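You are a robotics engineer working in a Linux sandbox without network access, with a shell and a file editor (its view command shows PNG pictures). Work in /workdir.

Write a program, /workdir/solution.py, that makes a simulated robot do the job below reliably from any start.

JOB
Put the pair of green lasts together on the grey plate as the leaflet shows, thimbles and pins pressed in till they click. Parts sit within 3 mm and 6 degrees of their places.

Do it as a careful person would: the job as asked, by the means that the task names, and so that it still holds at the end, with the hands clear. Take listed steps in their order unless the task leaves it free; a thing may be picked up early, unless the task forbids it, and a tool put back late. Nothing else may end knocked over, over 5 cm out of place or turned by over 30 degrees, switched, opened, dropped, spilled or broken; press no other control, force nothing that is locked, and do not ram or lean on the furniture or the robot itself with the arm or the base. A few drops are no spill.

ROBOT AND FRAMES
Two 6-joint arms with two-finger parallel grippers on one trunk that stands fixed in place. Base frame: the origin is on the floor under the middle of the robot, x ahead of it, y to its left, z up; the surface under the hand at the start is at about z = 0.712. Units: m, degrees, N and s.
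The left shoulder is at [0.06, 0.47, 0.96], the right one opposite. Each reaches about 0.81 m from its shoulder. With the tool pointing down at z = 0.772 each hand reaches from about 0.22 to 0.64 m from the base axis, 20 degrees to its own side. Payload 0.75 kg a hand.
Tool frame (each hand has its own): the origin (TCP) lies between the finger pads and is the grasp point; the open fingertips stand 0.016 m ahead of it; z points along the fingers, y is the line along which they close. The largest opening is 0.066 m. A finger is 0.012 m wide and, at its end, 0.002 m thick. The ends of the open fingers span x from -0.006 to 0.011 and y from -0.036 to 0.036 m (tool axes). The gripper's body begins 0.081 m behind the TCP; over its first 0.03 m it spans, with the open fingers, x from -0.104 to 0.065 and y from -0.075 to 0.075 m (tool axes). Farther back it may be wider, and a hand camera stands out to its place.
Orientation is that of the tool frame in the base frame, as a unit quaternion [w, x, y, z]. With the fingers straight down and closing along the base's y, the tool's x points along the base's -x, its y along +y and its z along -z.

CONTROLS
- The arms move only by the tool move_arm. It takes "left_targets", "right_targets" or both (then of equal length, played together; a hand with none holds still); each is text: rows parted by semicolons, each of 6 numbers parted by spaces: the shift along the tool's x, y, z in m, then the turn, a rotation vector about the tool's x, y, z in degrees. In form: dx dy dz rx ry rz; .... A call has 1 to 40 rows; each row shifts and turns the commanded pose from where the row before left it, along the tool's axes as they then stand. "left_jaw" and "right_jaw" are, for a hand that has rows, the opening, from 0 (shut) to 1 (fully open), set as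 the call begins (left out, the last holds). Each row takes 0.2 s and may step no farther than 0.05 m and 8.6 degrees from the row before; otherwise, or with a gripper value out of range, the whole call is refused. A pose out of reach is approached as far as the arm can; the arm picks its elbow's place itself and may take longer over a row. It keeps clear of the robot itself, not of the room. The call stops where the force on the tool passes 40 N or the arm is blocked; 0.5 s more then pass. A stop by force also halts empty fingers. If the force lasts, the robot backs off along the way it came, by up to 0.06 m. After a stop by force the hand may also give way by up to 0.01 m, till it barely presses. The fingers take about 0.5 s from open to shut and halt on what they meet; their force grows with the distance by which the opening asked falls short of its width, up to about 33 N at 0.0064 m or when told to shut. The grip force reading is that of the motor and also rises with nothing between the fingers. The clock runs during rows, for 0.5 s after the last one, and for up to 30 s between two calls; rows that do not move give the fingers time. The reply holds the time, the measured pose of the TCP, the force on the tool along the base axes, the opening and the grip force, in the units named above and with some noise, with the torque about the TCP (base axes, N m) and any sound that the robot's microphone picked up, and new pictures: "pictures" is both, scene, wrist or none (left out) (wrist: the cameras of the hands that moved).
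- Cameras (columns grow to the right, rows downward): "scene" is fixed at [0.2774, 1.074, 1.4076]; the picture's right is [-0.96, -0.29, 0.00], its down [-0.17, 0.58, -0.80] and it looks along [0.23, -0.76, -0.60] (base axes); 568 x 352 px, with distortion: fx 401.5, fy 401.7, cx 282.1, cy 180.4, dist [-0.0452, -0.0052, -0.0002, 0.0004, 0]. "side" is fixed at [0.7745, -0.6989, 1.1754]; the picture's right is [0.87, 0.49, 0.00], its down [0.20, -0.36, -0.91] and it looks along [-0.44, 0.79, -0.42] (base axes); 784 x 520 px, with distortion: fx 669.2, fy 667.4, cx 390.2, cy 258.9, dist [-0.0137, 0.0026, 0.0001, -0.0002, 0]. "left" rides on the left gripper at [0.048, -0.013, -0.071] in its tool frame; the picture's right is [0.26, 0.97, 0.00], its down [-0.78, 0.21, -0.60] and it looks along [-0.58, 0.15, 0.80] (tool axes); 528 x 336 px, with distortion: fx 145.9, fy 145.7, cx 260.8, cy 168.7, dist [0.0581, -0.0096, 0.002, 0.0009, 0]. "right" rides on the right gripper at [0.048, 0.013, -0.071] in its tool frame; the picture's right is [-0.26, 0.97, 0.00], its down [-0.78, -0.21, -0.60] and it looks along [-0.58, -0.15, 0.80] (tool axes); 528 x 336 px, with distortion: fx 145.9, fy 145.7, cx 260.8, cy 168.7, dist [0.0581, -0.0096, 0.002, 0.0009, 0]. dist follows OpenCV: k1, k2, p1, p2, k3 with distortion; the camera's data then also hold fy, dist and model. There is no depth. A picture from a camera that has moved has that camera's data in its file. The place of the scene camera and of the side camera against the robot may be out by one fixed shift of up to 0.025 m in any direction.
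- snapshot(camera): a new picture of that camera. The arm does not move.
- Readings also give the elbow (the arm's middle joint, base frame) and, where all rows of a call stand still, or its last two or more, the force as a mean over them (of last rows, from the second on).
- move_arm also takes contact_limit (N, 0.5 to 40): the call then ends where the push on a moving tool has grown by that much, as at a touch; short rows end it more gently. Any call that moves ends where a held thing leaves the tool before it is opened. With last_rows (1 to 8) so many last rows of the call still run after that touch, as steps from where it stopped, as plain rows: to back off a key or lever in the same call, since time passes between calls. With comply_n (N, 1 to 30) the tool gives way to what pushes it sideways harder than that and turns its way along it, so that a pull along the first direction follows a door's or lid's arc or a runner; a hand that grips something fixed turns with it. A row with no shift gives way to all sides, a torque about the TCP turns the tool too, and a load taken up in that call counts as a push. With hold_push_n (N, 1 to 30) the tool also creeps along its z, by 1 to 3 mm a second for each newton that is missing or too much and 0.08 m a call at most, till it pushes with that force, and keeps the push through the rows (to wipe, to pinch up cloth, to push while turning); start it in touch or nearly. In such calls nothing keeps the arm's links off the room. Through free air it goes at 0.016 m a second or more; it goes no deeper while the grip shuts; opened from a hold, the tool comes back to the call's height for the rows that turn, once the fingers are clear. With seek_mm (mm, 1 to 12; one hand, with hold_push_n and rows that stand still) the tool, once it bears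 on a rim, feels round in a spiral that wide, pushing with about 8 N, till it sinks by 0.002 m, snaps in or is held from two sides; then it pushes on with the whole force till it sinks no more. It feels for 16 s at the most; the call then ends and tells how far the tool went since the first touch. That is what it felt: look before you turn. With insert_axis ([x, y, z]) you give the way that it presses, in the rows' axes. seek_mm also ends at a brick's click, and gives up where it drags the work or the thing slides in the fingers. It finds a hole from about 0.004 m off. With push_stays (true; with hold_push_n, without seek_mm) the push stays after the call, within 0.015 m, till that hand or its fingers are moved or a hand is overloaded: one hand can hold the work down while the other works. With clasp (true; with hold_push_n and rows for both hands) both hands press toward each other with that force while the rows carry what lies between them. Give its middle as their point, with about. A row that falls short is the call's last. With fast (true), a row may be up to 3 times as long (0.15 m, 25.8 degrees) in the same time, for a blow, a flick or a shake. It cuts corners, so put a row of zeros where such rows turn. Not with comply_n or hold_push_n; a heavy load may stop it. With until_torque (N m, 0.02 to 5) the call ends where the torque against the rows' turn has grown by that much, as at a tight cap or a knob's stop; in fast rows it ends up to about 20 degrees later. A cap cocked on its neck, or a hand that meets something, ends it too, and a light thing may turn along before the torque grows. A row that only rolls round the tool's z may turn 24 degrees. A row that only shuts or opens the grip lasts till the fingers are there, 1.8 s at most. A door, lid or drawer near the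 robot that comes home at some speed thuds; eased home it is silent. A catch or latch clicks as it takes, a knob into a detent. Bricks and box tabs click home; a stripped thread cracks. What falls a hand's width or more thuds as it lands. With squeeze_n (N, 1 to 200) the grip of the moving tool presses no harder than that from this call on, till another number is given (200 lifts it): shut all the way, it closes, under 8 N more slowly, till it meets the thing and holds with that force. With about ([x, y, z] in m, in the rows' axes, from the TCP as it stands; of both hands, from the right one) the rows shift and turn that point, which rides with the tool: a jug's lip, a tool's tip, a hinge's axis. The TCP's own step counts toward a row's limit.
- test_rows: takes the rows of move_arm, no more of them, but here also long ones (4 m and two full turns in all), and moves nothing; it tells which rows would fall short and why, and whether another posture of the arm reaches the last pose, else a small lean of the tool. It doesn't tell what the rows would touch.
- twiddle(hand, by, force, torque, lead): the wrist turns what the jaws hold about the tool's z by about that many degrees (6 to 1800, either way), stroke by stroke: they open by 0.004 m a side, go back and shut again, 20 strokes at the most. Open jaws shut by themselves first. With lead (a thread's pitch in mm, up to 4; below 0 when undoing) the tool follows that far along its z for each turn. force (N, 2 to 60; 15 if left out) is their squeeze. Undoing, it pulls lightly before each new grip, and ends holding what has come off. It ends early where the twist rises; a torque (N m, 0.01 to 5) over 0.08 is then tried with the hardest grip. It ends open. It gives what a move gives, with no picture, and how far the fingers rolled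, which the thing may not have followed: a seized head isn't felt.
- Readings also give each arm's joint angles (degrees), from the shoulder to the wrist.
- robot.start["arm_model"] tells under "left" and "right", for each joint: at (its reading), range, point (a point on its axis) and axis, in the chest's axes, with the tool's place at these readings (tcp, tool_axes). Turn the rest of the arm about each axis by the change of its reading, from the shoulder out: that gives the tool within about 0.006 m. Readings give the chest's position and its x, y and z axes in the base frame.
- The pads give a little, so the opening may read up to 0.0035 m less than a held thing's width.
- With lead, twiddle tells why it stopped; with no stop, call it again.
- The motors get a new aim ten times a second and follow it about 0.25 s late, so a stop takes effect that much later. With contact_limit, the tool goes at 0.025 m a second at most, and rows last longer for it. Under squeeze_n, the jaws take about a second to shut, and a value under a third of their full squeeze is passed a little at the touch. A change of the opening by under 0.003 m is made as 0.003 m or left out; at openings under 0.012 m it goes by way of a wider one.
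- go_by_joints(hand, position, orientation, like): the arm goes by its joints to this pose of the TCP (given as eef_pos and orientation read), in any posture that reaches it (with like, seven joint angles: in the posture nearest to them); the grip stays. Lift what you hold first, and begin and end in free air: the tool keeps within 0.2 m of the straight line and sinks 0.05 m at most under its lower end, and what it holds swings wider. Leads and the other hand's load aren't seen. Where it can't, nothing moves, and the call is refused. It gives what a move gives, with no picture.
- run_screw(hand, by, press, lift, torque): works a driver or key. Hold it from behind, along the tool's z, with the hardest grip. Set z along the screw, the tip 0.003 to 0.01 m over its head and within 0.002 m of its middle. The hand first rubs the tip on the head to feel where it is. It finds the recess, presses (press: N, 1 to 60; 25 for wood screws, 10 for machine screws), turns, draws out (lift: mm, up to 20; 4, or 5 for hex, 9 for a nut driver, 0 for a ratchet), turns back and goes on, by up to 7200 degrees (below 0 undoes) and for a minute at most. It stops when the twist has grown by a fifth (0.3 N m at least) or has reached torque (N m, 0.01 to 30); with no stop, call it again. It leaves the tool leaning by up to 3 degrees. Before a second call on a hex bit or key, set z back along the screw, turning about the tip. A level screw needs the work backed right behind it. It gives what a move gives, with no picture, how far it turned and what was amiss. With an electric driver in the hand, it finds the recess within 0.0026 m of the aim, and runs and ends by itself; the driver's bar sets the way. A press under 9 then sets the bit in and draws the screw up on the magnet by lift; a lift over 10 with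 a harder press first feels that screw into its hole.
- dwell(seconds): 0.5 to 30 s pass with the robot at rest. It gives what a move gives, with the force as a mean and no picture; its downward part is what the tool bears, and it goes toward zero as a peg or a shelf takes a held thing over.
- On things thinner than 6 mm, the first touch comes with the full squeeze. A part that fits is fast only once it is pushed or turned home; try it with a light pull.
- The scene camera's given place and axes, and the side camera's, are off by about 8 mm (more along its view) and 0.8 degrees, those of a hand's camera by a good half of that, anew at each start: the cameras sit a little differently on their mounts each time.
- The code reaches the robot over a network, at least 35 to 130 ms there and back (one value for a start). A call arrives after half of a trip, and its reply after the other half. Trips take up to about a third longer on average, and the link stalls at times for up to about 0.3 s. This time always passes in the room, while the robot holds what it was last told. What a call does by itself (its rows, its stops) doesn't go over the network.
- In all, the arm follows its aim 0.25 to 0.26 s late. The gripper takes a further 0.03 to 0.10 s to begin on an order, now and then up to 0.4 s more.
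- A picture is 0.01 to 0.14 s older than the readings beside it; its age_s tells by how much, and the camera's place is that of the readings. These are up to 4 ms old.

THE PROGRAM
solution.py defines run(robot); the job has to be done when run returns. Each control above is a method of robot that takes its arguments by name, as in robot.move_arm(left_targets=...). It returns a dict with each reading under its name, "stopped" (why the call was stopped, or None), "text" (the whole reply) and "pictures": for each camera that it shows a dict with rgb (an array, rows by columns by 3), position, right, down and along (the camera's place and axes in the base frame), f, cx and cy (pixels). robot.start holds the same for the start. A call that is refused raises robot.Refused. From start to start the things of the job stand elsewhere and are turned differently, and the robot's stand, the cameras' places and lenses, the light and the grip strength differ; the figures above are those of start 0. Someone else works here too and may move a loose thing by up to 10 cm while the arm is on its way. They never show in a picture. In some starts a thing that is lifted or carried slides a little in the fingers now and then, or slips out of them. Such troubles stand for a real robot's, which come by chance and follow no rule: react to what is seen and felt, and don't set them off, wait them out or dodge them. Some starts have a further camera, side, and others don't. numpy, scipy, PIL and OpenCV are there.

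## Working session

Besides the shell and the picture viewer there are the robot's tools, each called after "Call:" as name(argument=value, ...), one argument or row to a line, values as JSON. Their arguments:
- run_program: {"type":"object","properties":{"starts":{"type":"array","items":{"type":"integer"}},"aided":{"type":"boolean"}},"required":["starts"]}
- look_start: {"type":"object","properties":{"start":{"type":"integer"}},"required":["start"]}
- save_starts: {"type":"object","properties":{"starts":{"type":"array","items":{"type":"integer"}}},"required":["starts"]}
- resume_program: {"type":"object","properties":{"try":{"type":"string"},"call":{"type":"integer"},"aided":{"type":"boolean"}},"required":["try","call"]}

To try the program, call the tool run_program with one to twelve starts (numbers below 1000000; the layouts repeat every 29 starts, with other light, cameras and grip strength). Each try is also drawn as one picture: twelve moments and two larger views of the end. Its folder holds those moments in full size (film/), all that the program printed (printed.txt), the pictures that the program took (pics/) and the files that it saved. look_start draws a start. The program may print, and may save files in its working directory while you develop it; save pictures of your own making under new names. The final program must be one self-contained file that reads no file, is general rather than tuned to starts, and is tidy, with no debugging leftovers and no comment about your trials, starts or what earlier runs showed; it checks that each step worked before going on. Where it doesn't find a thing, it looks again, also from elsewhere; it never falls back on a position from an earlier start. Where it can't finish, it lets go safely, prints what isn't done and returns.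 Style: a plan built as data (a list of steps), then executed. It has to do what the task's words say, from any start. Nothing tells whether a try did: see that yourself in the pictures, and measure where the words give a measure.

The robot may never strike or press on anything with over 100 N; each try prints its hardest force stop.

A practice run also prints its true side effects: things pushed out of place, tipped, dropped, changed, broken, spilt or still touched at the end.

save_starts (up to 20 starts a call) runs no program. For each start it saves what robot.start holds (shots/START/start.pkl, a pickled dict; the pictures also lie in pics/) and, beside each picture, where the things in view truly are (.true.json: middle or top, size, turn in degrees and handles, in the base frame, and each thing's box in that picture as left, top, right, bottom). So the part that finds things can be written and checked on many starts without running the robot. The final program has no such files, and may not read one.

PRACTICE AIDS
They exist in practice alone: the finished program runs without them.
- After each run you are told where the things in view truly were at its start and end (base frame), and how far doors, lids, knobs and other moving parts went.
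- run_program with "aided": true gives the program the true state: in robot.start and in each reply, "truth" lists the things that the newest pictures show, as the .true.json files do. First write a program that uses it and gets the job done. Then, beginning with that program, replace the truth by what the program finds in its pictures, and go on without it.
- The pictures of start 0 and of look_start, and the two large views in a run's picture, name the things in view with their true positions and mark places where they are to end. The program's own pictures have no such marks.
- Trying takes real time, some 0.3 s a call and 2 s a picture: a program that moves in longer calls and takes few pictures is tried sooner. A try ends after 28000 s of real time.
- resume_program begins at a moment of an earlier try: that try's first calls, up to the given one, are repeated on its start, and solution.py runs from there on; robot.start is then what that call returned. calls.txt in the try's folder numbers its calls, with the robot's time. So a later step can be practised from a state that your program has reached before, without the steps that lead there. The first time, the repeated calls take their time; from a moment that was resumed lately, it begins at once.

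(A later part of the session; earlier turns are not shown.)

```bash
cd /workdir && cat src/30_vision.py src/35_belief.py src/40_arm.py
```

```text
# ---------------------------------------------------------------- fitting meshes to pictures

class View:
    """A picture with the pose of its camera and a mask of the pixels that show the scene.

    Its `screens` are triangles that may hide what is looked for. Its `greenery` are those of green things,
    against which other green things have no outline.
    """

    def __init__(self, picture, camera, balance=1.0):
        self.rgb = (picture["rgb"] * balance).astype(np.float32)
        self.camera = camera
        self.focus = np.array([picture["f"], picture.get("fy", picture["f"])])
        self.centre = np.array([picture["cx"], picture["cy"]])
        self.bend = picture.get("dist", [0] * 5)[:4]
        self.free = np.zeros(self.rgb.shape[:2], np.uint8)
        self.free[3:-3, 3:-3] = 1
        self.slopes, self.screens, self.greenery = {}, [], []

    def pixels(self, points):
        local = (points - self.camera[:3, 3]) @ self.camera[:3, :3]
        xy = np.clip(local[..., :2] / np.maximum(local[..., 2:], 1e-3), -3, 3)
        x, y = xy[..., 0], xy[..., 1]
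        r = np.minimum(x * x + y * y, 5)
        k1, k2, p1, p2 = self.bend
        k = 1 + r * (k1 + k2 * r)
        bent = np.stack([x * k + 2 * p1 * x * y + p2 * (r + 2 * x * x), y * k + 2 * p2 * x * y + p1 * (r + 2 * y * y)], -1)
        return bent * self.focus + self.centre

    def sample(self, image, pixels, how=cv2.INTER_LINEAR):
        """Values of an image of this view's size at a two-dimensional array of pixels."""
        return cv2.remap(image, pixels.astype(np.float32), None, how)

    def shows(self, points):
        return self.sample(self.free, self.pixels(points)[None], cv2.INTER_NEAREST)[0] > 0

    def without(self, shapes):
        """A copy in which the given sets of points are masked out."""
        view = copy.copy(self)
        view.free, view.slopes = self.free.copy(), {}
        for points in shapes:
            if carry(inverse(self.camera), points)[:, 2].min() > 0.01:
                cv2.fillConvexPoly(view.free, cv2.convexHull(self.pixels(points).round().astype(np.int32)), 0)
        return view

    def slope(self, cue, blur):
        if (cue, blur) not in self.slopes:
            self.slopes[cue, blur] = squashed_slope(self.rgb, cue, blur, 0.12) * self.free[..., None]
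        return self.slopes[cue, blur]


def squashed_slope(rgb, cue, blur, faint):
    """Gradient of a cue, squashed so that all edges beyond a faint one count much alike."""
    smooth = cv2.GaussianBlur(rgb, (0, 0), blur)
    light = smooth.mean(2) + 25
    value = smooth @ CUE_COLOURS[cue] / light if cue > 1 else -np.log(light)
    slope = np.dstack([cv2.Sobel(value, -1, 1, 0), cv2.Sobel(value, -1, 0, 1)]) * (blur * 0.3)
    return slope / np.sqrt((slope ** 2).sum(2, keepdims=True) + faint ** 2)


def hidden(view, points, triangles):
    """Which points lie behind one of the triangles."""
    points, triangles = carry(inverse(view.camera), points), carry(inverse(view.camera), triangles)
    triangles = triangles[(triangles[..., 2] > 0.004).all(1)]
    p, t = points[:, :2] / points[:, 2:], triangles[..., :2] / triangles[..., 2:]
    low, high = t.min(1), t.max(1)
    i, j = np.nonzero((p[:, :1] >= low[:, 0]) & (p[:, :1] <= high[:, 0]) & (p[:, 1:] >= low[:, 1]) & (p[:, 1:] <= high[:, 1]))
    d = t[j] - p[i, None]
    share = d[:, [1, 2, 0], 0] * d[:, [2, 0, 1], 1] - d[:, [1, 2, 0], 1] * d[:, [2, 0, 1], 0]
    share /= share.sum(1, keepdims=True) + 1e-18
    nearness = (share / triangles[j, :, 2]).sum(1)
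    out = np.zeros(len(points), bool)
    out[i[(share >= 0).all(1) & (nearness * (points[i, 2] - 1.2 * MM) > 1)]] = True
    return out


class Outline:
    """Points along the visible edges of a mesh, with their outward directions in the picture."""

    def __init__(self, view, mesh, frame):
        eye = view.camera[:3, 3]
        facing = (mesh.normals * unit(carry(inverse(frame), eye) - mesh.middles)).sum(1) > np.where(mesh.solid, 0, 0.2)
        edges = mesh.edges[facing[mesh.edges[:, 2]] != facing[mesh.edges[:, 3]]]
        corners = carry(frame, mesh.points)
        ends = view.pixels(corners[edges[:, :2]])
        run = np.r_[0, np.cumsum(np.minimum(np.linalg.norm(ends[:, 1] - ends[:, 0], axis=1), 500) / 2.2)]
        at = np.arange(0.5, max(run[-1], 0.6))
        edge = np.clip(np.searchsorted(run, at) - 1, 0, len(edges) - 1)
        share, edges = ((at - run[edge]) / (np.diff(run)[edge] + 1e-9))[:, None], edges[edge]
        a, b = corners[edges[:, 0]], corners[edges[:, 1]]
        points = a + (b - a) * share
        inward = carry(frame, mesh.middles[np.where(facing[edges[:, 2]], edges[:, 2], edges[:, 3])]) - points
        out = unit(np.cross(points - eye, b - a))
        out *= -np.sign((out * inward).sum(1, keepdims=True))
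        seen = view.shows(points) & ((points - eye) @ view.camera[:3, 2] > 0.015)
        screens = np.concatenate([corners[mesh.triangles], *view.screens])
        seen[seen] = ~hidden(view, (points + out * 0.4 * MM)[seen], screens)
        green = seen & (edges[:, 4] == list(CUES).index("green"))
        if view.greenery and green.any():
            seen[green] = ~hidden(view, eye + 10 * (points + out * MM - eye)[green], np.concatenate(view.greenery))
        self.edges, self.share, self.points, self.cues = edges[seen], share[seen], points[seen], edges[seen, 4]
        self.pixels = view.pixels(self.points)
        self.flow = (view.pixels(self.points[:, None] + 1e-5 * np.eye(3)) - self.pixels[:, None]) / 1e-5
        along = np.einsum("nij,ni->nj", self.flow, (b - a)[seen])
        across = unit(along[:, ::-1] * [1, -1])
        self.across = across * np.sign(np.einsum("nij,ni,nj->n", self.flow, out[seen], across))[:, None]
        arms = self.points - frame[:3, 3]
        self.flow = np.concatenate([self.flow, np.cross(arms[..., None], self.flow, axis=1)], 1)
        self.rates = np.einsum("nij,nj->ni", self.flow, self.across)

    def peaks(self, view, reach):
        """Offsets and strengths of the colour steps within `reach` pixels across each point."""
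        offsets = np.arange(-reach - 1.5, reach + 1.51, 0.5)
        lines = self.pixels[:, None] + offsets[:, None] * self.across[:, None]
        along = (self.across[:, ::-1] * [1, -1])[:, None]
        s = sum(view.sample(view.rgb, lines + k * along, cv2.INTER_CUBIC) for k in (-0.9, 0, 0.9)) / 3
        step = (s[:, :-6] + 2 * s[:, 1:-5] + s[:, 2:-4] - s[:, 4:-2] - 2 * s[:, 5:-1] - s[:, 6:]) / 4
        e = np.where(self.cues[:, None] == 0, np.sqrt((step ** 2).mean(2)), (step * CUE_COLOURS[self.cues][:, None]).sum(2))
        before, here, after = e[:, :-2], e[:, 1:-1], e[:, 2:]
        contrast = here / (s[:, 4:-4].mean(2) + 25) * view.sample(view.free, lines[:, 4:-4], cv2.INTER_NEAREST)
        peak = (here >= before) & (here > after) & (contrast > 0.02)
        place = offsets[4:-4] + 0.25 * (before - after) / np.where(peak, before - 2 * here + after, -1) * peak
        contrast = contrast * peak
        return place, contrast ** 2 / (contrast ** 2 + 0.07 ** 2) * np.sqrt(contrast / (contrast.max(1, keepdims=True) + 1e-9))


def match(place, strength, expected, blur):
    """For each outline point the offset of its likely edge, and the trust in it."""
    weight = strength * np.exp(-0.5 * ((place - expected[:, None]) / blur) ** 2)
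    total = weight.sum(1)
    return (weight * place).sum(1) / (total + 1e-9), total / (total + 0.15)


NORMAL_DRAWS = np.random.default_rng(0).standard_normal((1500, 6))


def rough_steps(view, line, doubt, count):
    """The few distinct steps within `doubt` that lay an outline best on the picture's edges."""
    pick = np.unique(np.linspace(0, len(line.cues) - 1, 160).astype(int))
    flow, cues = line.flow[pick], line.cues[pick]
    draws = NORMAL_DRAWS @ np.linalg.cholesky(doubt + 1e-14 * np.eye(6)).T
    moves = np.tensordot(draws, flow, (1, 1))
    blur = float(np.clip(np.round(moves.std(0).mean() / 3), 1, 3))
    score = -0.004 * (NORMAL_DRAWS ** 2).sum(1)
    for cue in np.unique(cues):
        k = cues == cue
        agree = -(view.sample(view.slope(cue, blur), line.pixels[pick][k] + moves[:, k]) * line.across[pick][k]).sum(2)
        score += (agree if cue else np.abs(agree)).mean(1) * np.sqrt(k.mean())
    steps = []
    for _ in range(count):
        best = score.argmax()
        steps.append(draws[best])
        score[np.linalg.norm(moves - moves[best], axis=2).mean(1) < 1.5 * blur + 1] = -9
    return steps


class Fit:
    """A mesh laid on a picture: its pose, the doubt left in it, and the share of its edges that were found."""

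    def __init__(self, view, mesh, guess, doubt, step=np.zeros(6), blurs=(2.5, 1.7, 1.2, 0.9, 0.7)):
        prior = np.linalg.inv(doubt)
        self.frame, self.doubt, self.count = guess, doubt, 0
        self.quality = self.weakest = self.worth = self.surprise = 0.0
        for blur in blurs:
            self.line = line = Outline(view, mesh, nudged(guess, step))
            if len(line.cues) < 12:
                return
            place, strength = line.peaks(view, np.ceil(2.5 * blur + 1))
            change = np.zeros(6)
            for _ in range(4):
                offset, trust = match(place, strength, line.rates @ change, blur)
                weighted = line.rates.T * trust * 0.4 / blur ** 2
                self.knowledge = weighted @ line.rates
                change = np.linalg.solve(self.knowledge + prior, weighted @ offset - prior @ step)
            step = step + change
        self.trust = trust
        self.frame, self.doubt = nudged(guess, step), np.linalg.inv(self.knowledge + prior)
        self.quality, self.count, self.surprise = trust.mean(), len(trust), step @ prior @ step
        counts = np.bincount(line.cues)
        shares = np.bincount(line.cues, trust) / np.maximum(counts, 1)
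        self.weakest = shares[counts >= min(12, counts.max())].min()
        self.worth = np.average(shares, weights=np.sqrt(counts)) * self.count / (self.count + 10) - 0.003 * self.surprise

    @property
    def sound(self):
        return self.worth > 0.42 and self.surprise < 30


def best_fit(view, mesh, guess, doubt, hints=()):
    """The best of the fits from a guess, from hints and from the rough matches around the guess."""
    fits = [Fit(view, mesh, guess, doubt, step_to(guess, start)) for start in (guess, *hints)]
    line = Outline(view, mesh, guess)
    if len(line.cues) >= 12:
        wobble = np.sqrt(((line.rates @ doubt) * line.rates).sum(1).mean())
        steps = rough_steps(view, line, doubt, int(np.clip(wobble, 1, 7))) if wobble > 1.2 else []
        fits += [Fit(view, mesh, guess, doubt, step) for step in steps]
    return max(fits, key=lambda fit: fit.worth)


# ---------------------------------------------------------------- finding things anywhere on the bench

def plan_view(mesh, rest):
    """Points, outward directions and cues of a mesh's outline as seen from straight above."""
    blank = {"rgb": np.zeros((420, 420, 3)), "f": 1500, "cx": 210, "cy": 210}
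    line = Outline(View(blank, pose(UP, about("x", 180))), mesh, rest)
    pick = np.unique(np.linspace(0, len(line.cues) - 1, 110).astype(int))
    return line.points[pick], (line.across[pick] * [1, -1]) @ [1, 1j], line.cues[pick]


class Chart:
    """The edges of several pictures, laid out on level planes over a stretch of the bench."""

    def __init__(self, views, low, high, cell):
        self.views, self.low, self.cell, self.layers = views, np.array(low), cell, {}
        self.grid = np.stack(np.meshgrid(*[np.arange(a, b, cell) for a, b in zip(low, high)], indexing="ij"), -1)

    def layer(self, cue, level):
        """Edge directions as complex numbers; their angles are doubled where the cue has no sense."""
        if (cue, level) not in self.layers:
            points = np.dstack([self.grid, np.full(self.grid.shape[:2], TABLE + level)]).astype(np.float32)
            total, weights = 0, 0
            for view in self.views:
                pixels, ray = view.pixels(points), points - view.camera[:3, 3]
                weight = cv2.erode(view.sample(view.free, pixels, cv2.INTER_NEAREST), np.ones((5, 5))) * -unit(ray)[..., 2] ** 3
                slope = squashed_slope(view.sample(view.rgb, pixels), cue, 1.0, 0.04).view(np.complex64)[..., 0]
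                slope = 1j * slope.conj()
                total, weights = total + weight * (slope if cue else slope ** 2), weights + weight
            self.layers[cue, level] = (total / np.maximum(weights, 0.15)).astype(np.complex64)
        return self.layers[cue, level]

    def candidates(self, mesh, rest, count):
        """The poses at which the outline of a resting mesh best agrees with the edges, with few edges around it."""
        points, outward, cues = plan_view(mesh, rest)
        spots = points[:, :2] @ [1, 1j] / self.cell
        border = int(np.abs(spots).max()) + 2
        keys = [(cue, round(z / (3 * self.cell)) * 3 * self.cell) for cue, z in zip(cues, points[:, 2])]
        layers = {key: np.pad(self.layer(*key), border) for key in set(keys)}
        weights = np.bincount(cues)[cues] ** -0.5
        yaws = np.linspace(0, 360, int(2.5 * border), endpoint=False)
        rows, columns = self.grid.shape[:2]
        best, best_yaw = np.full((rows, columns), -9.0), np.zeros((rows, columns))
        for yaw in yaws:
            spin, score = np.exp(1j * yaw * DEG), np.zeros((rows, columns), np.complex64)
            for spot, out, key, weight in zip(spots * spin, outward * spin, keys, weights / weights.sum()):
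                i, j = border + round(spot.real), border + round(spot.imag)
                score += layers[key][i:i + rows, j:j + columns] * np.complex64(weight * (-out if key[0] else out ** 2).conjugate())
            best_yaw[score.real > best] = yaw
            best = np.maximum(best, score.real)
        ring = np.abs(np.hypot(*np.mgrid[-border - 10:border + 11, -border - 10:border + 11]) - border - 5) < 4
        best -= 0.5 * cv2.filter2D(np.abs(self.layer(0, 0.0)), -1, ring / ring.sum())
        found = []
        for _ in range(count):
            i, j = np.unravel_index(best.argmax(), best.shape)
            found.append((float(best[i, j]), flat(*self.grid[i, j], best_yaw[i, j]) @ rest))
            best[np.linalg.norm(self.grid - self.grid[i, j], axis=2) < 22 * MM] = -9
        return found


# ---------------------------------------------------------------- what is believed, and how firmly

class Belief:
    """The joint doubt of all estimates, kept as in an extended Kalman filter."""

    def __init__(self):
        self.estimates, self.doubt = [], np.zeros((0, 0))

    def rates(self, terms):
        """One matrix from pairs of an estimate and its effect on what is observed."""
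        out = np.zeros((6, len(self.doubt)))
        for estimate, effect in terms:
            out[:, estimate.slot] += effect
        return out

    def learn(self, rates, before, step, after):
        """Takes in an observation that moved by `step` while its doubt shrank from `before` to `after`."""
        gain = self.doubt @ rates.T @ np.linalg.inv(before)
        self.doubt = self.doubt - gain @ (before - after) @ gain.T
        self.doubt = (self.doubt + self.doubt.T) / 2
        for estimate in self.estimates:
            change = gain[estimate.slot] @ step
            estimate.value = nudged(estimate.value, change) if estimate.value.ndim == 2 else estimate.value + change


class Estimate:
    """Six uncertain numbers: a pose, or one number for each joint."""

    def __init__(self, belief, value, doubt):
        self.belief, self.slot = belief, slice(len(belief.doubt), len(belief.doubt) + 6)
        belief.estimates.append(self)
        belief.doubt = np.pad(belief.doubt, (0, 6))
        self.reset(value, doubt)

    def reset(self, value, doubt):
        self.value = value
        self.loosen(doubt, 0)

    def loosen(self, doubt, keep=1.0):
        """Adds fresh doubt, keeping only a share of the old."""
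        self.belief.doubt[self.slot] *= keep
        self.belief.doubt[:, self.slot] *= keep
        self.belief.doubt[self.slot, self.slot] += doubt

    def observe(self, frame, noise):
        """Takes in that the pose is about the given one."""
        rates = self.belief.rates([(self, np.eye(6))])
        self.belief.learn(rates, self.doubt + noise, step_to(self.value, frame), np.zeros((6, 6)))

    def recast(self, value, terms):
        """Takes a new value whose error is a sum of effects of the present estimates."""
        change = np.eye(len(self.belief.doubt))
        change[self.slot] = self.belief.rates(terms)
        self.belief.doubt, self.value = change @ self.belief.doubt @ change.T, value

    @property
    def doubt(self):
        return self.belief.doubt[self.slot, self.slot]


# ---------------------------------------------------------------- arm geometry

JOINT_LOW = np.array([-175, -104, 2, -175, -105, -175])
JOINT_HIGH = np.array([175, 70, 178, 175, 126, 175])
LINKS = np.array([[0, 0, 0], [0.0595, 0, 0.3], [0, 0, 0.2], [0, 0, 0.1], [0, 0, 0], [0, 0, 0.1998]])
LINK_MASSES = np.array([0, 0.8, 0.32, 0.42, 0.1, 0.85])
LINK_CENTRES = np.array([[0, 0, 0], [0.02, 0, 0.23], [0, 0, 0.1], [0, 0, 0.05], [0, 0, 0.045], [-0.012, 0, 0.1]])
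FINGERTIP = np.array([4.1, 0, 16.45]) * MM


def shoulder(side):
    return np.array([0.06, 0.47 * SIGN[side], 0.96])


def chain(side, joints):
    """Tool pose, its Jacobian per degree, and the joints' gravity torques."""
    rotation, place = np.eye(3), shoulder(side)
    axes, pivots, centres = np.zeros((3, 6, 3))
    for k, axis in enumerate("zyyzyz"):
        rotation = rotation @ about(axis, joints[k])
        axes[k], pivots[k], centres[k] = rotation[:, "xyz".index(axis)], place, place + rotation @ LINK_CENTRES[k]
        place = place + rotation @ LINKS[k]
    masses = np.cumsum(LINK_MASSES[::-1])[::-1, None]
    moments = np.cumsum((LINK_MASSES[:, None] * centres)[::-1], 0)[::-1] - masses * pivots
    torques = 9.81 * (axes[:, 1] * moments[:, 0] - axes[:, 0] * moments[:, 1])
    return pose(place, rotation), np.c_[np.cross(axes, place - pivots), axes].T * DEG, torques


def joints_for(side, tool, margin=2.0):
    """The elbow-up joint angles for a tool pose, or None if it is out of reach."""
    wrist = tool[:3, 3] - tool[:3, 2] * LINKS[5, 2] - shoulder(side)
    upper, fore, kink = np.linalg.norm(LINKS[1]), 0.3, np.arctan2(LINKS[1, 0], LINKS[1, 2])
    cosine = (wrist @ wrist - upper ** 2 - fore ** 2) / (2 * upper * fore)
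    if abs(cosine) > np.cos((12 + margin) * DEG):
        return None
    bend = np.arccos(cosine)
    lift = np.arctan2(np.hypot(*wrist[:2]), wrist[2]) - np.arctan2(fore * np.sin(bend), upper + fore * cosine) - kink
    hand = (about("z", heading(wrist)) @ about("y", (lift + bend + kink) / DEG)).T @ tool[:3, :3]
    joints = np.array([heading(wrist), lift / DEG, (bend + kink) / DEG, heading(hand[:, 2]),
                       np.arccos(np.clip(hand[2, 2], -1, 1)) / DEG, heading(hand[2] * [-1, 1, 1])])
    if (joints < JOINT_LOW + margin).any() or (joints > JOINT_HIGH - margin).any() or joints[4] < 16 + margin:
        return None
    return joints


MISS_WEIGHTS = np.r_[1, 1, 0.6, [0.03] * 3]
SAFE_LOW, SAFE_HIGH = np.array([-173, -102, 24, -173, 15, -173]), JOINT_HIGH - 1


def levers(side, angles, point):
    """How each joint moves a point given in the tool's frame, weighted as a miss is."""
    tool, jacobian, _ = chain(side, angles)
    return lever(tool[:3, :3] @ point) @ jacobian * MISS_WEIGHTS[:, None]


def resolve(side, angles, miss, point, still=()):
    """The change of the joints that best makes up a miss, without the `still` ones and within their limits."""
    effect, damping = levers(side, angles, point), np.full(6, 0.15 * MM)
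    damping[list(still)] = 1
    for _ in range(3):
        change = np.linalg.solve(effect.T @ effect + np.diag(damping ** 2), effect.T @ (miss * MISS_WEIGHTS))
        damping[np.where(change > 0, angles + change > SAFE_HIGH, angles + change < SAFE_LOW)] = 1
    return change


def line(side, angles, tool, stride):
    """Joint angles along a straight line to a pose; at the end of a joint's range the tool's turn gives way."""
    start, end = (frame @ pose(FINGERTIP) for frame in (chain(side, angles)[0], tool))
    whole, path = step_to(start, end), []
    for share in np.linspace(0, 1, int(np.linalg.norm(whole * [1, 1, 1, 0.1, 0.1, 0.1]) / stride) + 2)[1:]:
        for _ in range(4):
            miss = step_to(chain(side, angles)[0] @ pose(FINGERTIP), nudged(start, whole * share))
            change = resolve(side, angles, miss, FINGERTIP)
            angles = angles + change / max(np.abs(change).max() / 4, 1)
        path.append(angles)
    return path


def read_joints(reply, side):
    """Joint angles in one sense for both arms, sharpened by the finer reading of the tool's pose."""
    joints = np.delete(reply[side + "_joint angles"], 2) * np.where([1, 0, 0, 1, 0, 1], -SIGN[side], 1)
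    tool, jacobian, _ = chain(side, joints)
    weights = 1 / np.r_[[0.1 * MM] * 3, [0.04 * DEG] * 3]
    misfit = step_to(tool, read_tool(reply, side)) * weights
    return joints + np.linalg.lstsq(np.r_[jacobian * weights[:, None], np.eye(6) / 0.03], np.r_[misfit, np.zeros(6)], rcond=None)[0]


def read_tool(reply, side):
    w, *vector = reply[side + "_orientation"]
    return pose(reply[side + "_eef_pos"], turn(unit(np.array(vector)) * 2 * np.arctan2(np.linalg.norm(vector), w)))


def read_camera(picture):
    left, _, right = np.linalg.svd(np.array([picture["right"], picture["down"], picture["along"]]).T)
    return pose(picture["position"], left @ right)
```

```bash
cd /workdir && cat dev/m1.py dev/note.py dev/mk.py dev/lib.py dev/show.py dev/rec.py; ls runs | tail -15
```

```text
def run(robot):
    robot = Recorder(robot)
    try:
        if 'STATE' in globals(): b = restore(robot, STATE); steps = PLAN[STATE['step']:]
        else: b = Bench(robot); steps = PLAN[:]
        work(b, steps[:globals().get('LIMIT')])
    except Exception:
        say(traceback.format_exc(), True)
TRUE = {'heel plate': 'heel plate', 'body': 'last body', 'thimble': 'steel thimble', 'block': 'instep block', 'pin': 'brass pin', 'tie': 'pair tie', 'plate': 'pairing plate', 'rack': 'pin rack', 'rest': 'tie rest'}
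def truth_of(robot, thing):
    key = next(v for k, v in TRUE.items() if thing.name.endswith(k))
    T = [t for t in (robot.truth or []) if t['name'].endswith(key) and 'centre' in t]
    return min(T, key=lambda t: np.linalg.norm(t['centre'] - thing.middle)) if T else None
NOTES = open('notes.txt', 'w')
def say(s, loud=False):
    NOTES.write(s + '\n'); NOTES.flush()
    if loud: print(s, flush=True)
def note(what, arm, thing, step=None):
    r = arm.reply; s = f"{arm.robot.n:4d} {what:14s} {arm.side[0]} op {arm.opening/MM:.1f} F {np.round(r[arm.side+'_ft_force']).astype(int)}"
    if step is not None: s += ' d ' + ' '.join(f'{v:.1f}' for v in step[:3]/MM) + ' | ' + ' '.join(f'{v:.1f}' for v in step[3:]/DEG)
    t = truth_of(arm.robot, thing)
    if t: s += f"  T {np.round(np.array(t['centre'])/MM).astype(int)} y{t['yaw']:.0f} t{t['tilt']} est {np.round(thing.middle/MM,1)} y{heading(thing.frame[:,0]):.0f} t{angle(thing.frame[:3,2],UP):.0f}"
    if r.get('heard'): s += ' ' + str(r['heard']).upper()
    say(s)
def save(bench, name):
    arms = bench.arms.values(); robot = next(iter(arms)).robot
    state = dict(n=robot.n, doubt=bench.belief.doubt, values=[e.value for e in bench.belief.estimates], cleared=bench.cleared, worker=bench.worker.side,
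                 arms={a.side: dict(joints=a.joints, aim=a.aim, push=a.push, extra_lag=a.extra_lag, tints=a.tints, opening=a.opening, parked=a.parked, reply={k: v for k, v in a.reply.items() if k != 'pictures'}) for a in arms},
                 things={n: dict(slot=t.pose.slot.start // 6, known=t.known, checked=t.checked, seated=t.seated, fallen=t.fallen) for n, t in bench.things.items()},
                 start={k: v for k, v in robot.start.items()})
    pickle.dump(state, open(f'state_{name}.pkl', 'wb'))
    say(f'saved {name} {robot.n}')
def restore(robot, state):
    robot.start = state['start']; bench = Bench(robot); bench.belief.doubt = state['doubt'].copy(); bench.cleared = state['cleared']
    for e, v in zip(bench.belief.estimates, state['values']): e.value = v
    bench.worker = bench.arms[state.get('worker') or state.get('active') or 'left']
    for a in bench.arms.values(): a.parked = a is not bench.worker
    for side, d in state['arms'].items(): bench.arms[side].__dict__.update(d)
    for n, d in state['things'].items():
        t = bench.things[n]; t.pose = bench.belief.estimates[d['slot']]; t.known, t.checked, t.seated = d['known'], d['checked'], d['seated']; t.fallen = d.get('fallen', False)
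    robot.n = state['n']
    return bench
FITS = open('fits.pkl', 'wb'); _best_fit, _sight, NOW = best_fit, Bench.sight, []
def best_fit(view, mesh, guess, doubt, hints=()):
    fit = _best_fit(view, mesh, guess, doubt, hints)
    if NOW:
        b, arm, thing = NOW[-1]; tint = np.mean(arm.tints or [np.ones(3)], 0)
        pickle.dump(dict(n=arm.robot.n, side=arm.side, name=thing.name, held=bool(thing.holder), guess=guess, doubt=doubt, camera=view.camera, tool=arm.tool, opening=arm.opening, balance=tint.mean() / tint,
                         other=None if b.other(arm).parked else (b.other(arm).tool, b.other(arm).opening), frames={k: t.frame for k, t in b.things.items() if t.known}, frame=fit.frame, after=fit.doubt, worth=fit.worth, surprise=fit.surprise, count=fit.count, sound=fit.sound), FITS); FITS.flush()
    return fit
def sight(self, view, arm, thing, *a, **k):
    NOW.append((self, arm, thing))
    try: return _sight(self, view, arm, thing, *a, **k)
    finally: NOW.pop()
Bench.sight = sight
# mk.py RUN STATE : writes dev/state.py
import sys,pickle,base64,zlib
run,name=sys.argv[1:3]; st=pickle.load(open(f'/workdir/runs/{run}/state_{name}.pkl','rb'))
if 'start' not in st: st['start']=pickle.load(open(f'/workdir/runs/{run}/log.pkl','rb'))[2]
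st['step']=int(sys.argv[3] if len(sys.argv)>3 else name); st['start']=dict(st['start']); st['start']['pictures']={k:{a:b for a,b in p.items() if a!='rgb'} for k,p in st['start']['pictures'].items()}
open('/workdir/dev/state.py','w').write('import base64,zlib\nSTATE=pickle.loads(zlib.decompress(base64.b64decode(%r)))\n'%base64.b64encode(zlib.compress(pickle.dumps(st))))
print('call',st['n'])
import glob,sys,pickle,os,json,time,copy,itertools
for f in sorted(glob.glob('/workdir/src/[1-9]*.py')): exec(compile(open(f).read(),f,'exec'))
sys.path.insert(0,'/workdir/dev')
import data as D, base as B
from data import sheet, plot
np.set_printoptions(precision=2,suppress=True,linewidth=200)
def draw(view,lines,sc=2,box=None,gamma=1):
    im=cv2.resize((255*(np.clip(view.rgb,0,255)/255)**gamma).astype(np.uint8),None,fx=sc,fy=sc,interpolation=cv2.INTER_CUBIC)
    for l in lines:
        px=l.line.pixels if hasattr(l,'line') else l.pixels; w=getattr(l,'trust',np.ones(len(px)))
        for u,t in zip(px,w if len(w)==len(px) else np.zeros(len(px))): cv2.circle(im,tuple(((u+.5)*sc-.5).round().astype(int).tolist()),1 if sc>1.5 else 0,(255,0,255) if t>.5 else (0,160,255),-1)
    if box is not None:
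        x0,y0,x1,y1=[int(b*sc) for b in box]; im=im[max(y0,0):y1,max(x0,0):x1]
    return im
def gn(V,x,prior,state,idx,sigs,h=1e-5,verbose=True,wt=1.):
    """state(x,v)->(mesh,frame): frame in the world of v['view'].camera"""
    x=np.array(x,float); n=len(x)
    for sig in sigs:
        r0,Jp=prior(x); data=[]
        for v in V:
            mesh,T=state(x,v); view=v['view']; l=Outline(view,mesh,T,v.get('others',())); v['line']=l
            if 'keep' in v:
                m=v['keep'](carry(inverse(T),l.points))
                for a in('edges','share','points','cues','pixels','flow','across','rates'): setattr(l,a,getattr(l,a)[m])
            if len(l.cues)<6: v['rms']=v['w']=0; continue
            pos,st=l.peaks(view,np.ceil(2.5*sig+1)); I=np.array(idx(v)); J=[]
            for i in I:
                y=x.copy(); y[i]+=h; m2,T2=state(y,v); a,b=m2.points[l.edges[:,0]],m2.points[l.edges[:,1]]
                J.append(((carry(T2,a+(b-a)*l.share)-l.points)*l.rates[:,:3]).sum(1)/h)
            data.append((v,I,np.stack(J,1),pos,st))
        dx=np.zeros(n)
        for it in range(4):
            H=Jp.T@Jp; b=-Jp.T@r0
            for v,I,J,pos,st in data:
                mu,w=match(pos,st,J@dx[I],sig); ww=wt*w/sig**2
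                H[np.ix_(I,I)]+=J.T@(J*ww[:,None]); b[I]+=J.T@(ww*mu)
                e=mu-J@dx[I]; v['rms']=np.sqrt(np.sum(w*e**2)/(w.sum()+1e-9)); v['w']=w.mean(); v['line'].trust=w
            dx=np.linalg.solve(H,b)
        x+=dx
    if verbose: print('rms',round(np.mean([v['rms'] for v in V]),3),'w',round(np.mean([v['w'] for v in V]),3),flush=True)
    return x,np.sqrt(np.diag(np.linalg.inv(H)))
def capprior(x0,sg,reg=None):
    if reg is None: return lambda x:((x-x0)/sg,np.diag(1/sg))
    return lambda x:(np.r_[(x-x0)/sg,reg@x],np.r_[np.diag(1/sg),reg])
def things(s):
    T={}
    for f in glob.glob(f'/workdir/shots/{s%29}/pics/*.true.json'):
        for t in json.load(open(f))['things']:
            if 'centre' in t: T[t['name'],tuple(t['centre'])]=t
    return list(T.values())
def load(run):
    L=[]
    with open(f'/workdir/runs/{run}/log.pkl','rb') as f:
        try:
            while True: L.append(pickle.load(f))
        except EOFError: pass
    return L
class End(BaseException): pass
class Replay:
    class Refused(Exception): pass
    def __init__(s,run): s.L=load(run); s.start=s.L[0][2]; s.n=0; s.truth=s.start.get('truth')
    def __getattr__(s,name):
        if name.startswith('__'): raise AttributeError(name)
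        def call(**kw):
            pic=bool(kw.get('pictures'))
            if s.n+1>=len(s.L): raise End()
            if not pic and s.L[s.n+1][1].get('pictures'): return s.L[s.n][2]
            s.n+=1
            while pic and not s.L[s.n][1].get('pictures'):
                s.n+=1
                if s.n>=len(s.L): raise End()
            s.truth=s.L[s.n][2].get('truth') or s.truth
            return s.L[s.n][2]
        return call
KINDS={n:t.kind for n,t in [(n,type('T',(),{'kind':k})) for n,k in {**{'plate':PLATE,'rack':RACK,'tie':TIE,'rest':REST},**{f'{s} {n}':k for s in SIGN for n,k in (('body',BODY[s]),('block',BLOCK[s]),('heel plate',HEEL),('thimble',THIMBLE),('pin',PIN))}}.items()]}
def fits(run):
    F=[]
    with open(f'/workdir/runs/{run}/fits.pkl','rb') as f:
        try:
            while True: F.append(pickle.load(f))
        except EOFError: pass
    return F
def replies(run): return {r.get('n',i):r for i,(_,_,r) in enumerate(load(run))}
def view_of(R,f):
    v=View(R[f['n']]['pictures'][f['side']],f['camera'],f['balance']); mask_fingers(v,f['tool'],f['opening']); v.greenery=[carry(T,KINDS[k].mesh.points)[KINDS[k].mesh.triangles] for k,T in f['frames'].items() if k!=f['name'] and KINDS[k] in GREEN]; return v
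def screens_of(f): return [carry(T,KINDS[k].mesh.points)[KINDS[k].mesh.triangles] for k,T in f['frames'].items() if k!=f['name']]+([carry(f['other'][0],fingers_mesh(f['other'][1]).points)[fingers_mesh(f['other'][1]).triangles]] if f.get('other') else [])
def crop(R,f,frame=None,size=420,gamma=0.7,bare=False,half=None):
    v=view_of(R,f); k=KINDS[f['name']]; T=f['frame'] if frame is None else frame
    px=v.pixels(carry(T,k.mesh.points)); c=(px.min(0)+px.max(0))/2; h=half or max(np.ptp(px,axis=0).max()/2*1.35,22); sc=size/2/h
    M=np.array([[sc,0,size/2-sc*c[0]],[0,sc,size/2-sc*c[1]]])
    im=cv2.warpAffine((255*(np.clip(v.rgb,0,255)/255)**gamma).astype(np.uint8),M,(size,size),flags=cv2.INTER_CUBIC)
    if not bare:
        v.screens=screens_of(f); l=Outline(v,k.mesh,T)
        if len(l.cues):
            pl,st=l.peaks(v,3); _,w=match(pl,st,np.zeros(len(pl)),0.7)
            for u,t in zip(l.pixels,w): cv2.circle(im,tuple((M@np.r_[u,1]).round().astype(int).tolist()),2 if sc>3 else 1,(255,0,255) if t>.5 else (0,160,255),-1)
    cv2.putText(im,f"{f['n']} {f['name']} w{f['worth']:.2f} s{f['surprise']:.0f}",(4,14),0,0.45,(255,255,0),1)
    return im
def grid(ims,cols,path='/workdir/tmp/g.png'):
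    ims=list(ims); ims+=[ims[0]*0]*(-len(ims)%cols)
    cv2.imwrite(path,np.vstack([np.hstack(ims[i:i+cols]) for i in range(0,len(ims),cols)])[...,::-1])
# show.py RUN NAME N0 N1 [bare]
exec(open('/workdir/dev/lib.py').read())
run,name,a,b=sys.argv[1:5]; R=replies(run); F={}
for f in fits(run):
    if name in f['name'] and int(a)<=f['n']<=int(b): F.setdefault((f['n'],f['name']),[]).append(f)
F=[v[2] if len(v)>2 else v[0] for v in F.values()]
if len(F)>12: F=[F[i] for i in np.linspace(0,len(F)-1,12).astype(int)]
grid([crop(R,f,size=380,bare='bare' in sys.argv) for f in F],4)
import pickle, time, os, traceback, sys
np.set_printoptions(precision=2, suppress=True, linewidth=200)
class Recorder:
    def __init__(s, robot):
        s.robot, s.start, s.Refused, s.log = robot, robot.start, robot.Refused, []
        s.f = open('log.pkl', 'wb'); pickle.dump(('start', {}, robot.start), s.f); s.n = 0; s.truth = robot.start.get('truth')
    def __getattr__(s, name):
        if name.startswith('__'): raise AttributeError(name)
        def call(**kw):
            r = getattr(s.robot, name)(**kw); s.n += 1; r['n'] = s.n
            pickle.dump((name, kw, r), s.f); s.f.flush(); s.truth = r.get('truth') or s.truth
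            if r.get('heard') or r.get('stopped'): say(f"{s.n:4d} ** heard {r.get('heard')} stopped {r.get('stopped')}")
            return r
        return call
017_start73
018_start60
019_start63
020_start74
020_start75
020_start76
020_start77
020_start78
020_start79
020_start80
020_start81
020_start82
020_start83
020_start84
020_start86
```

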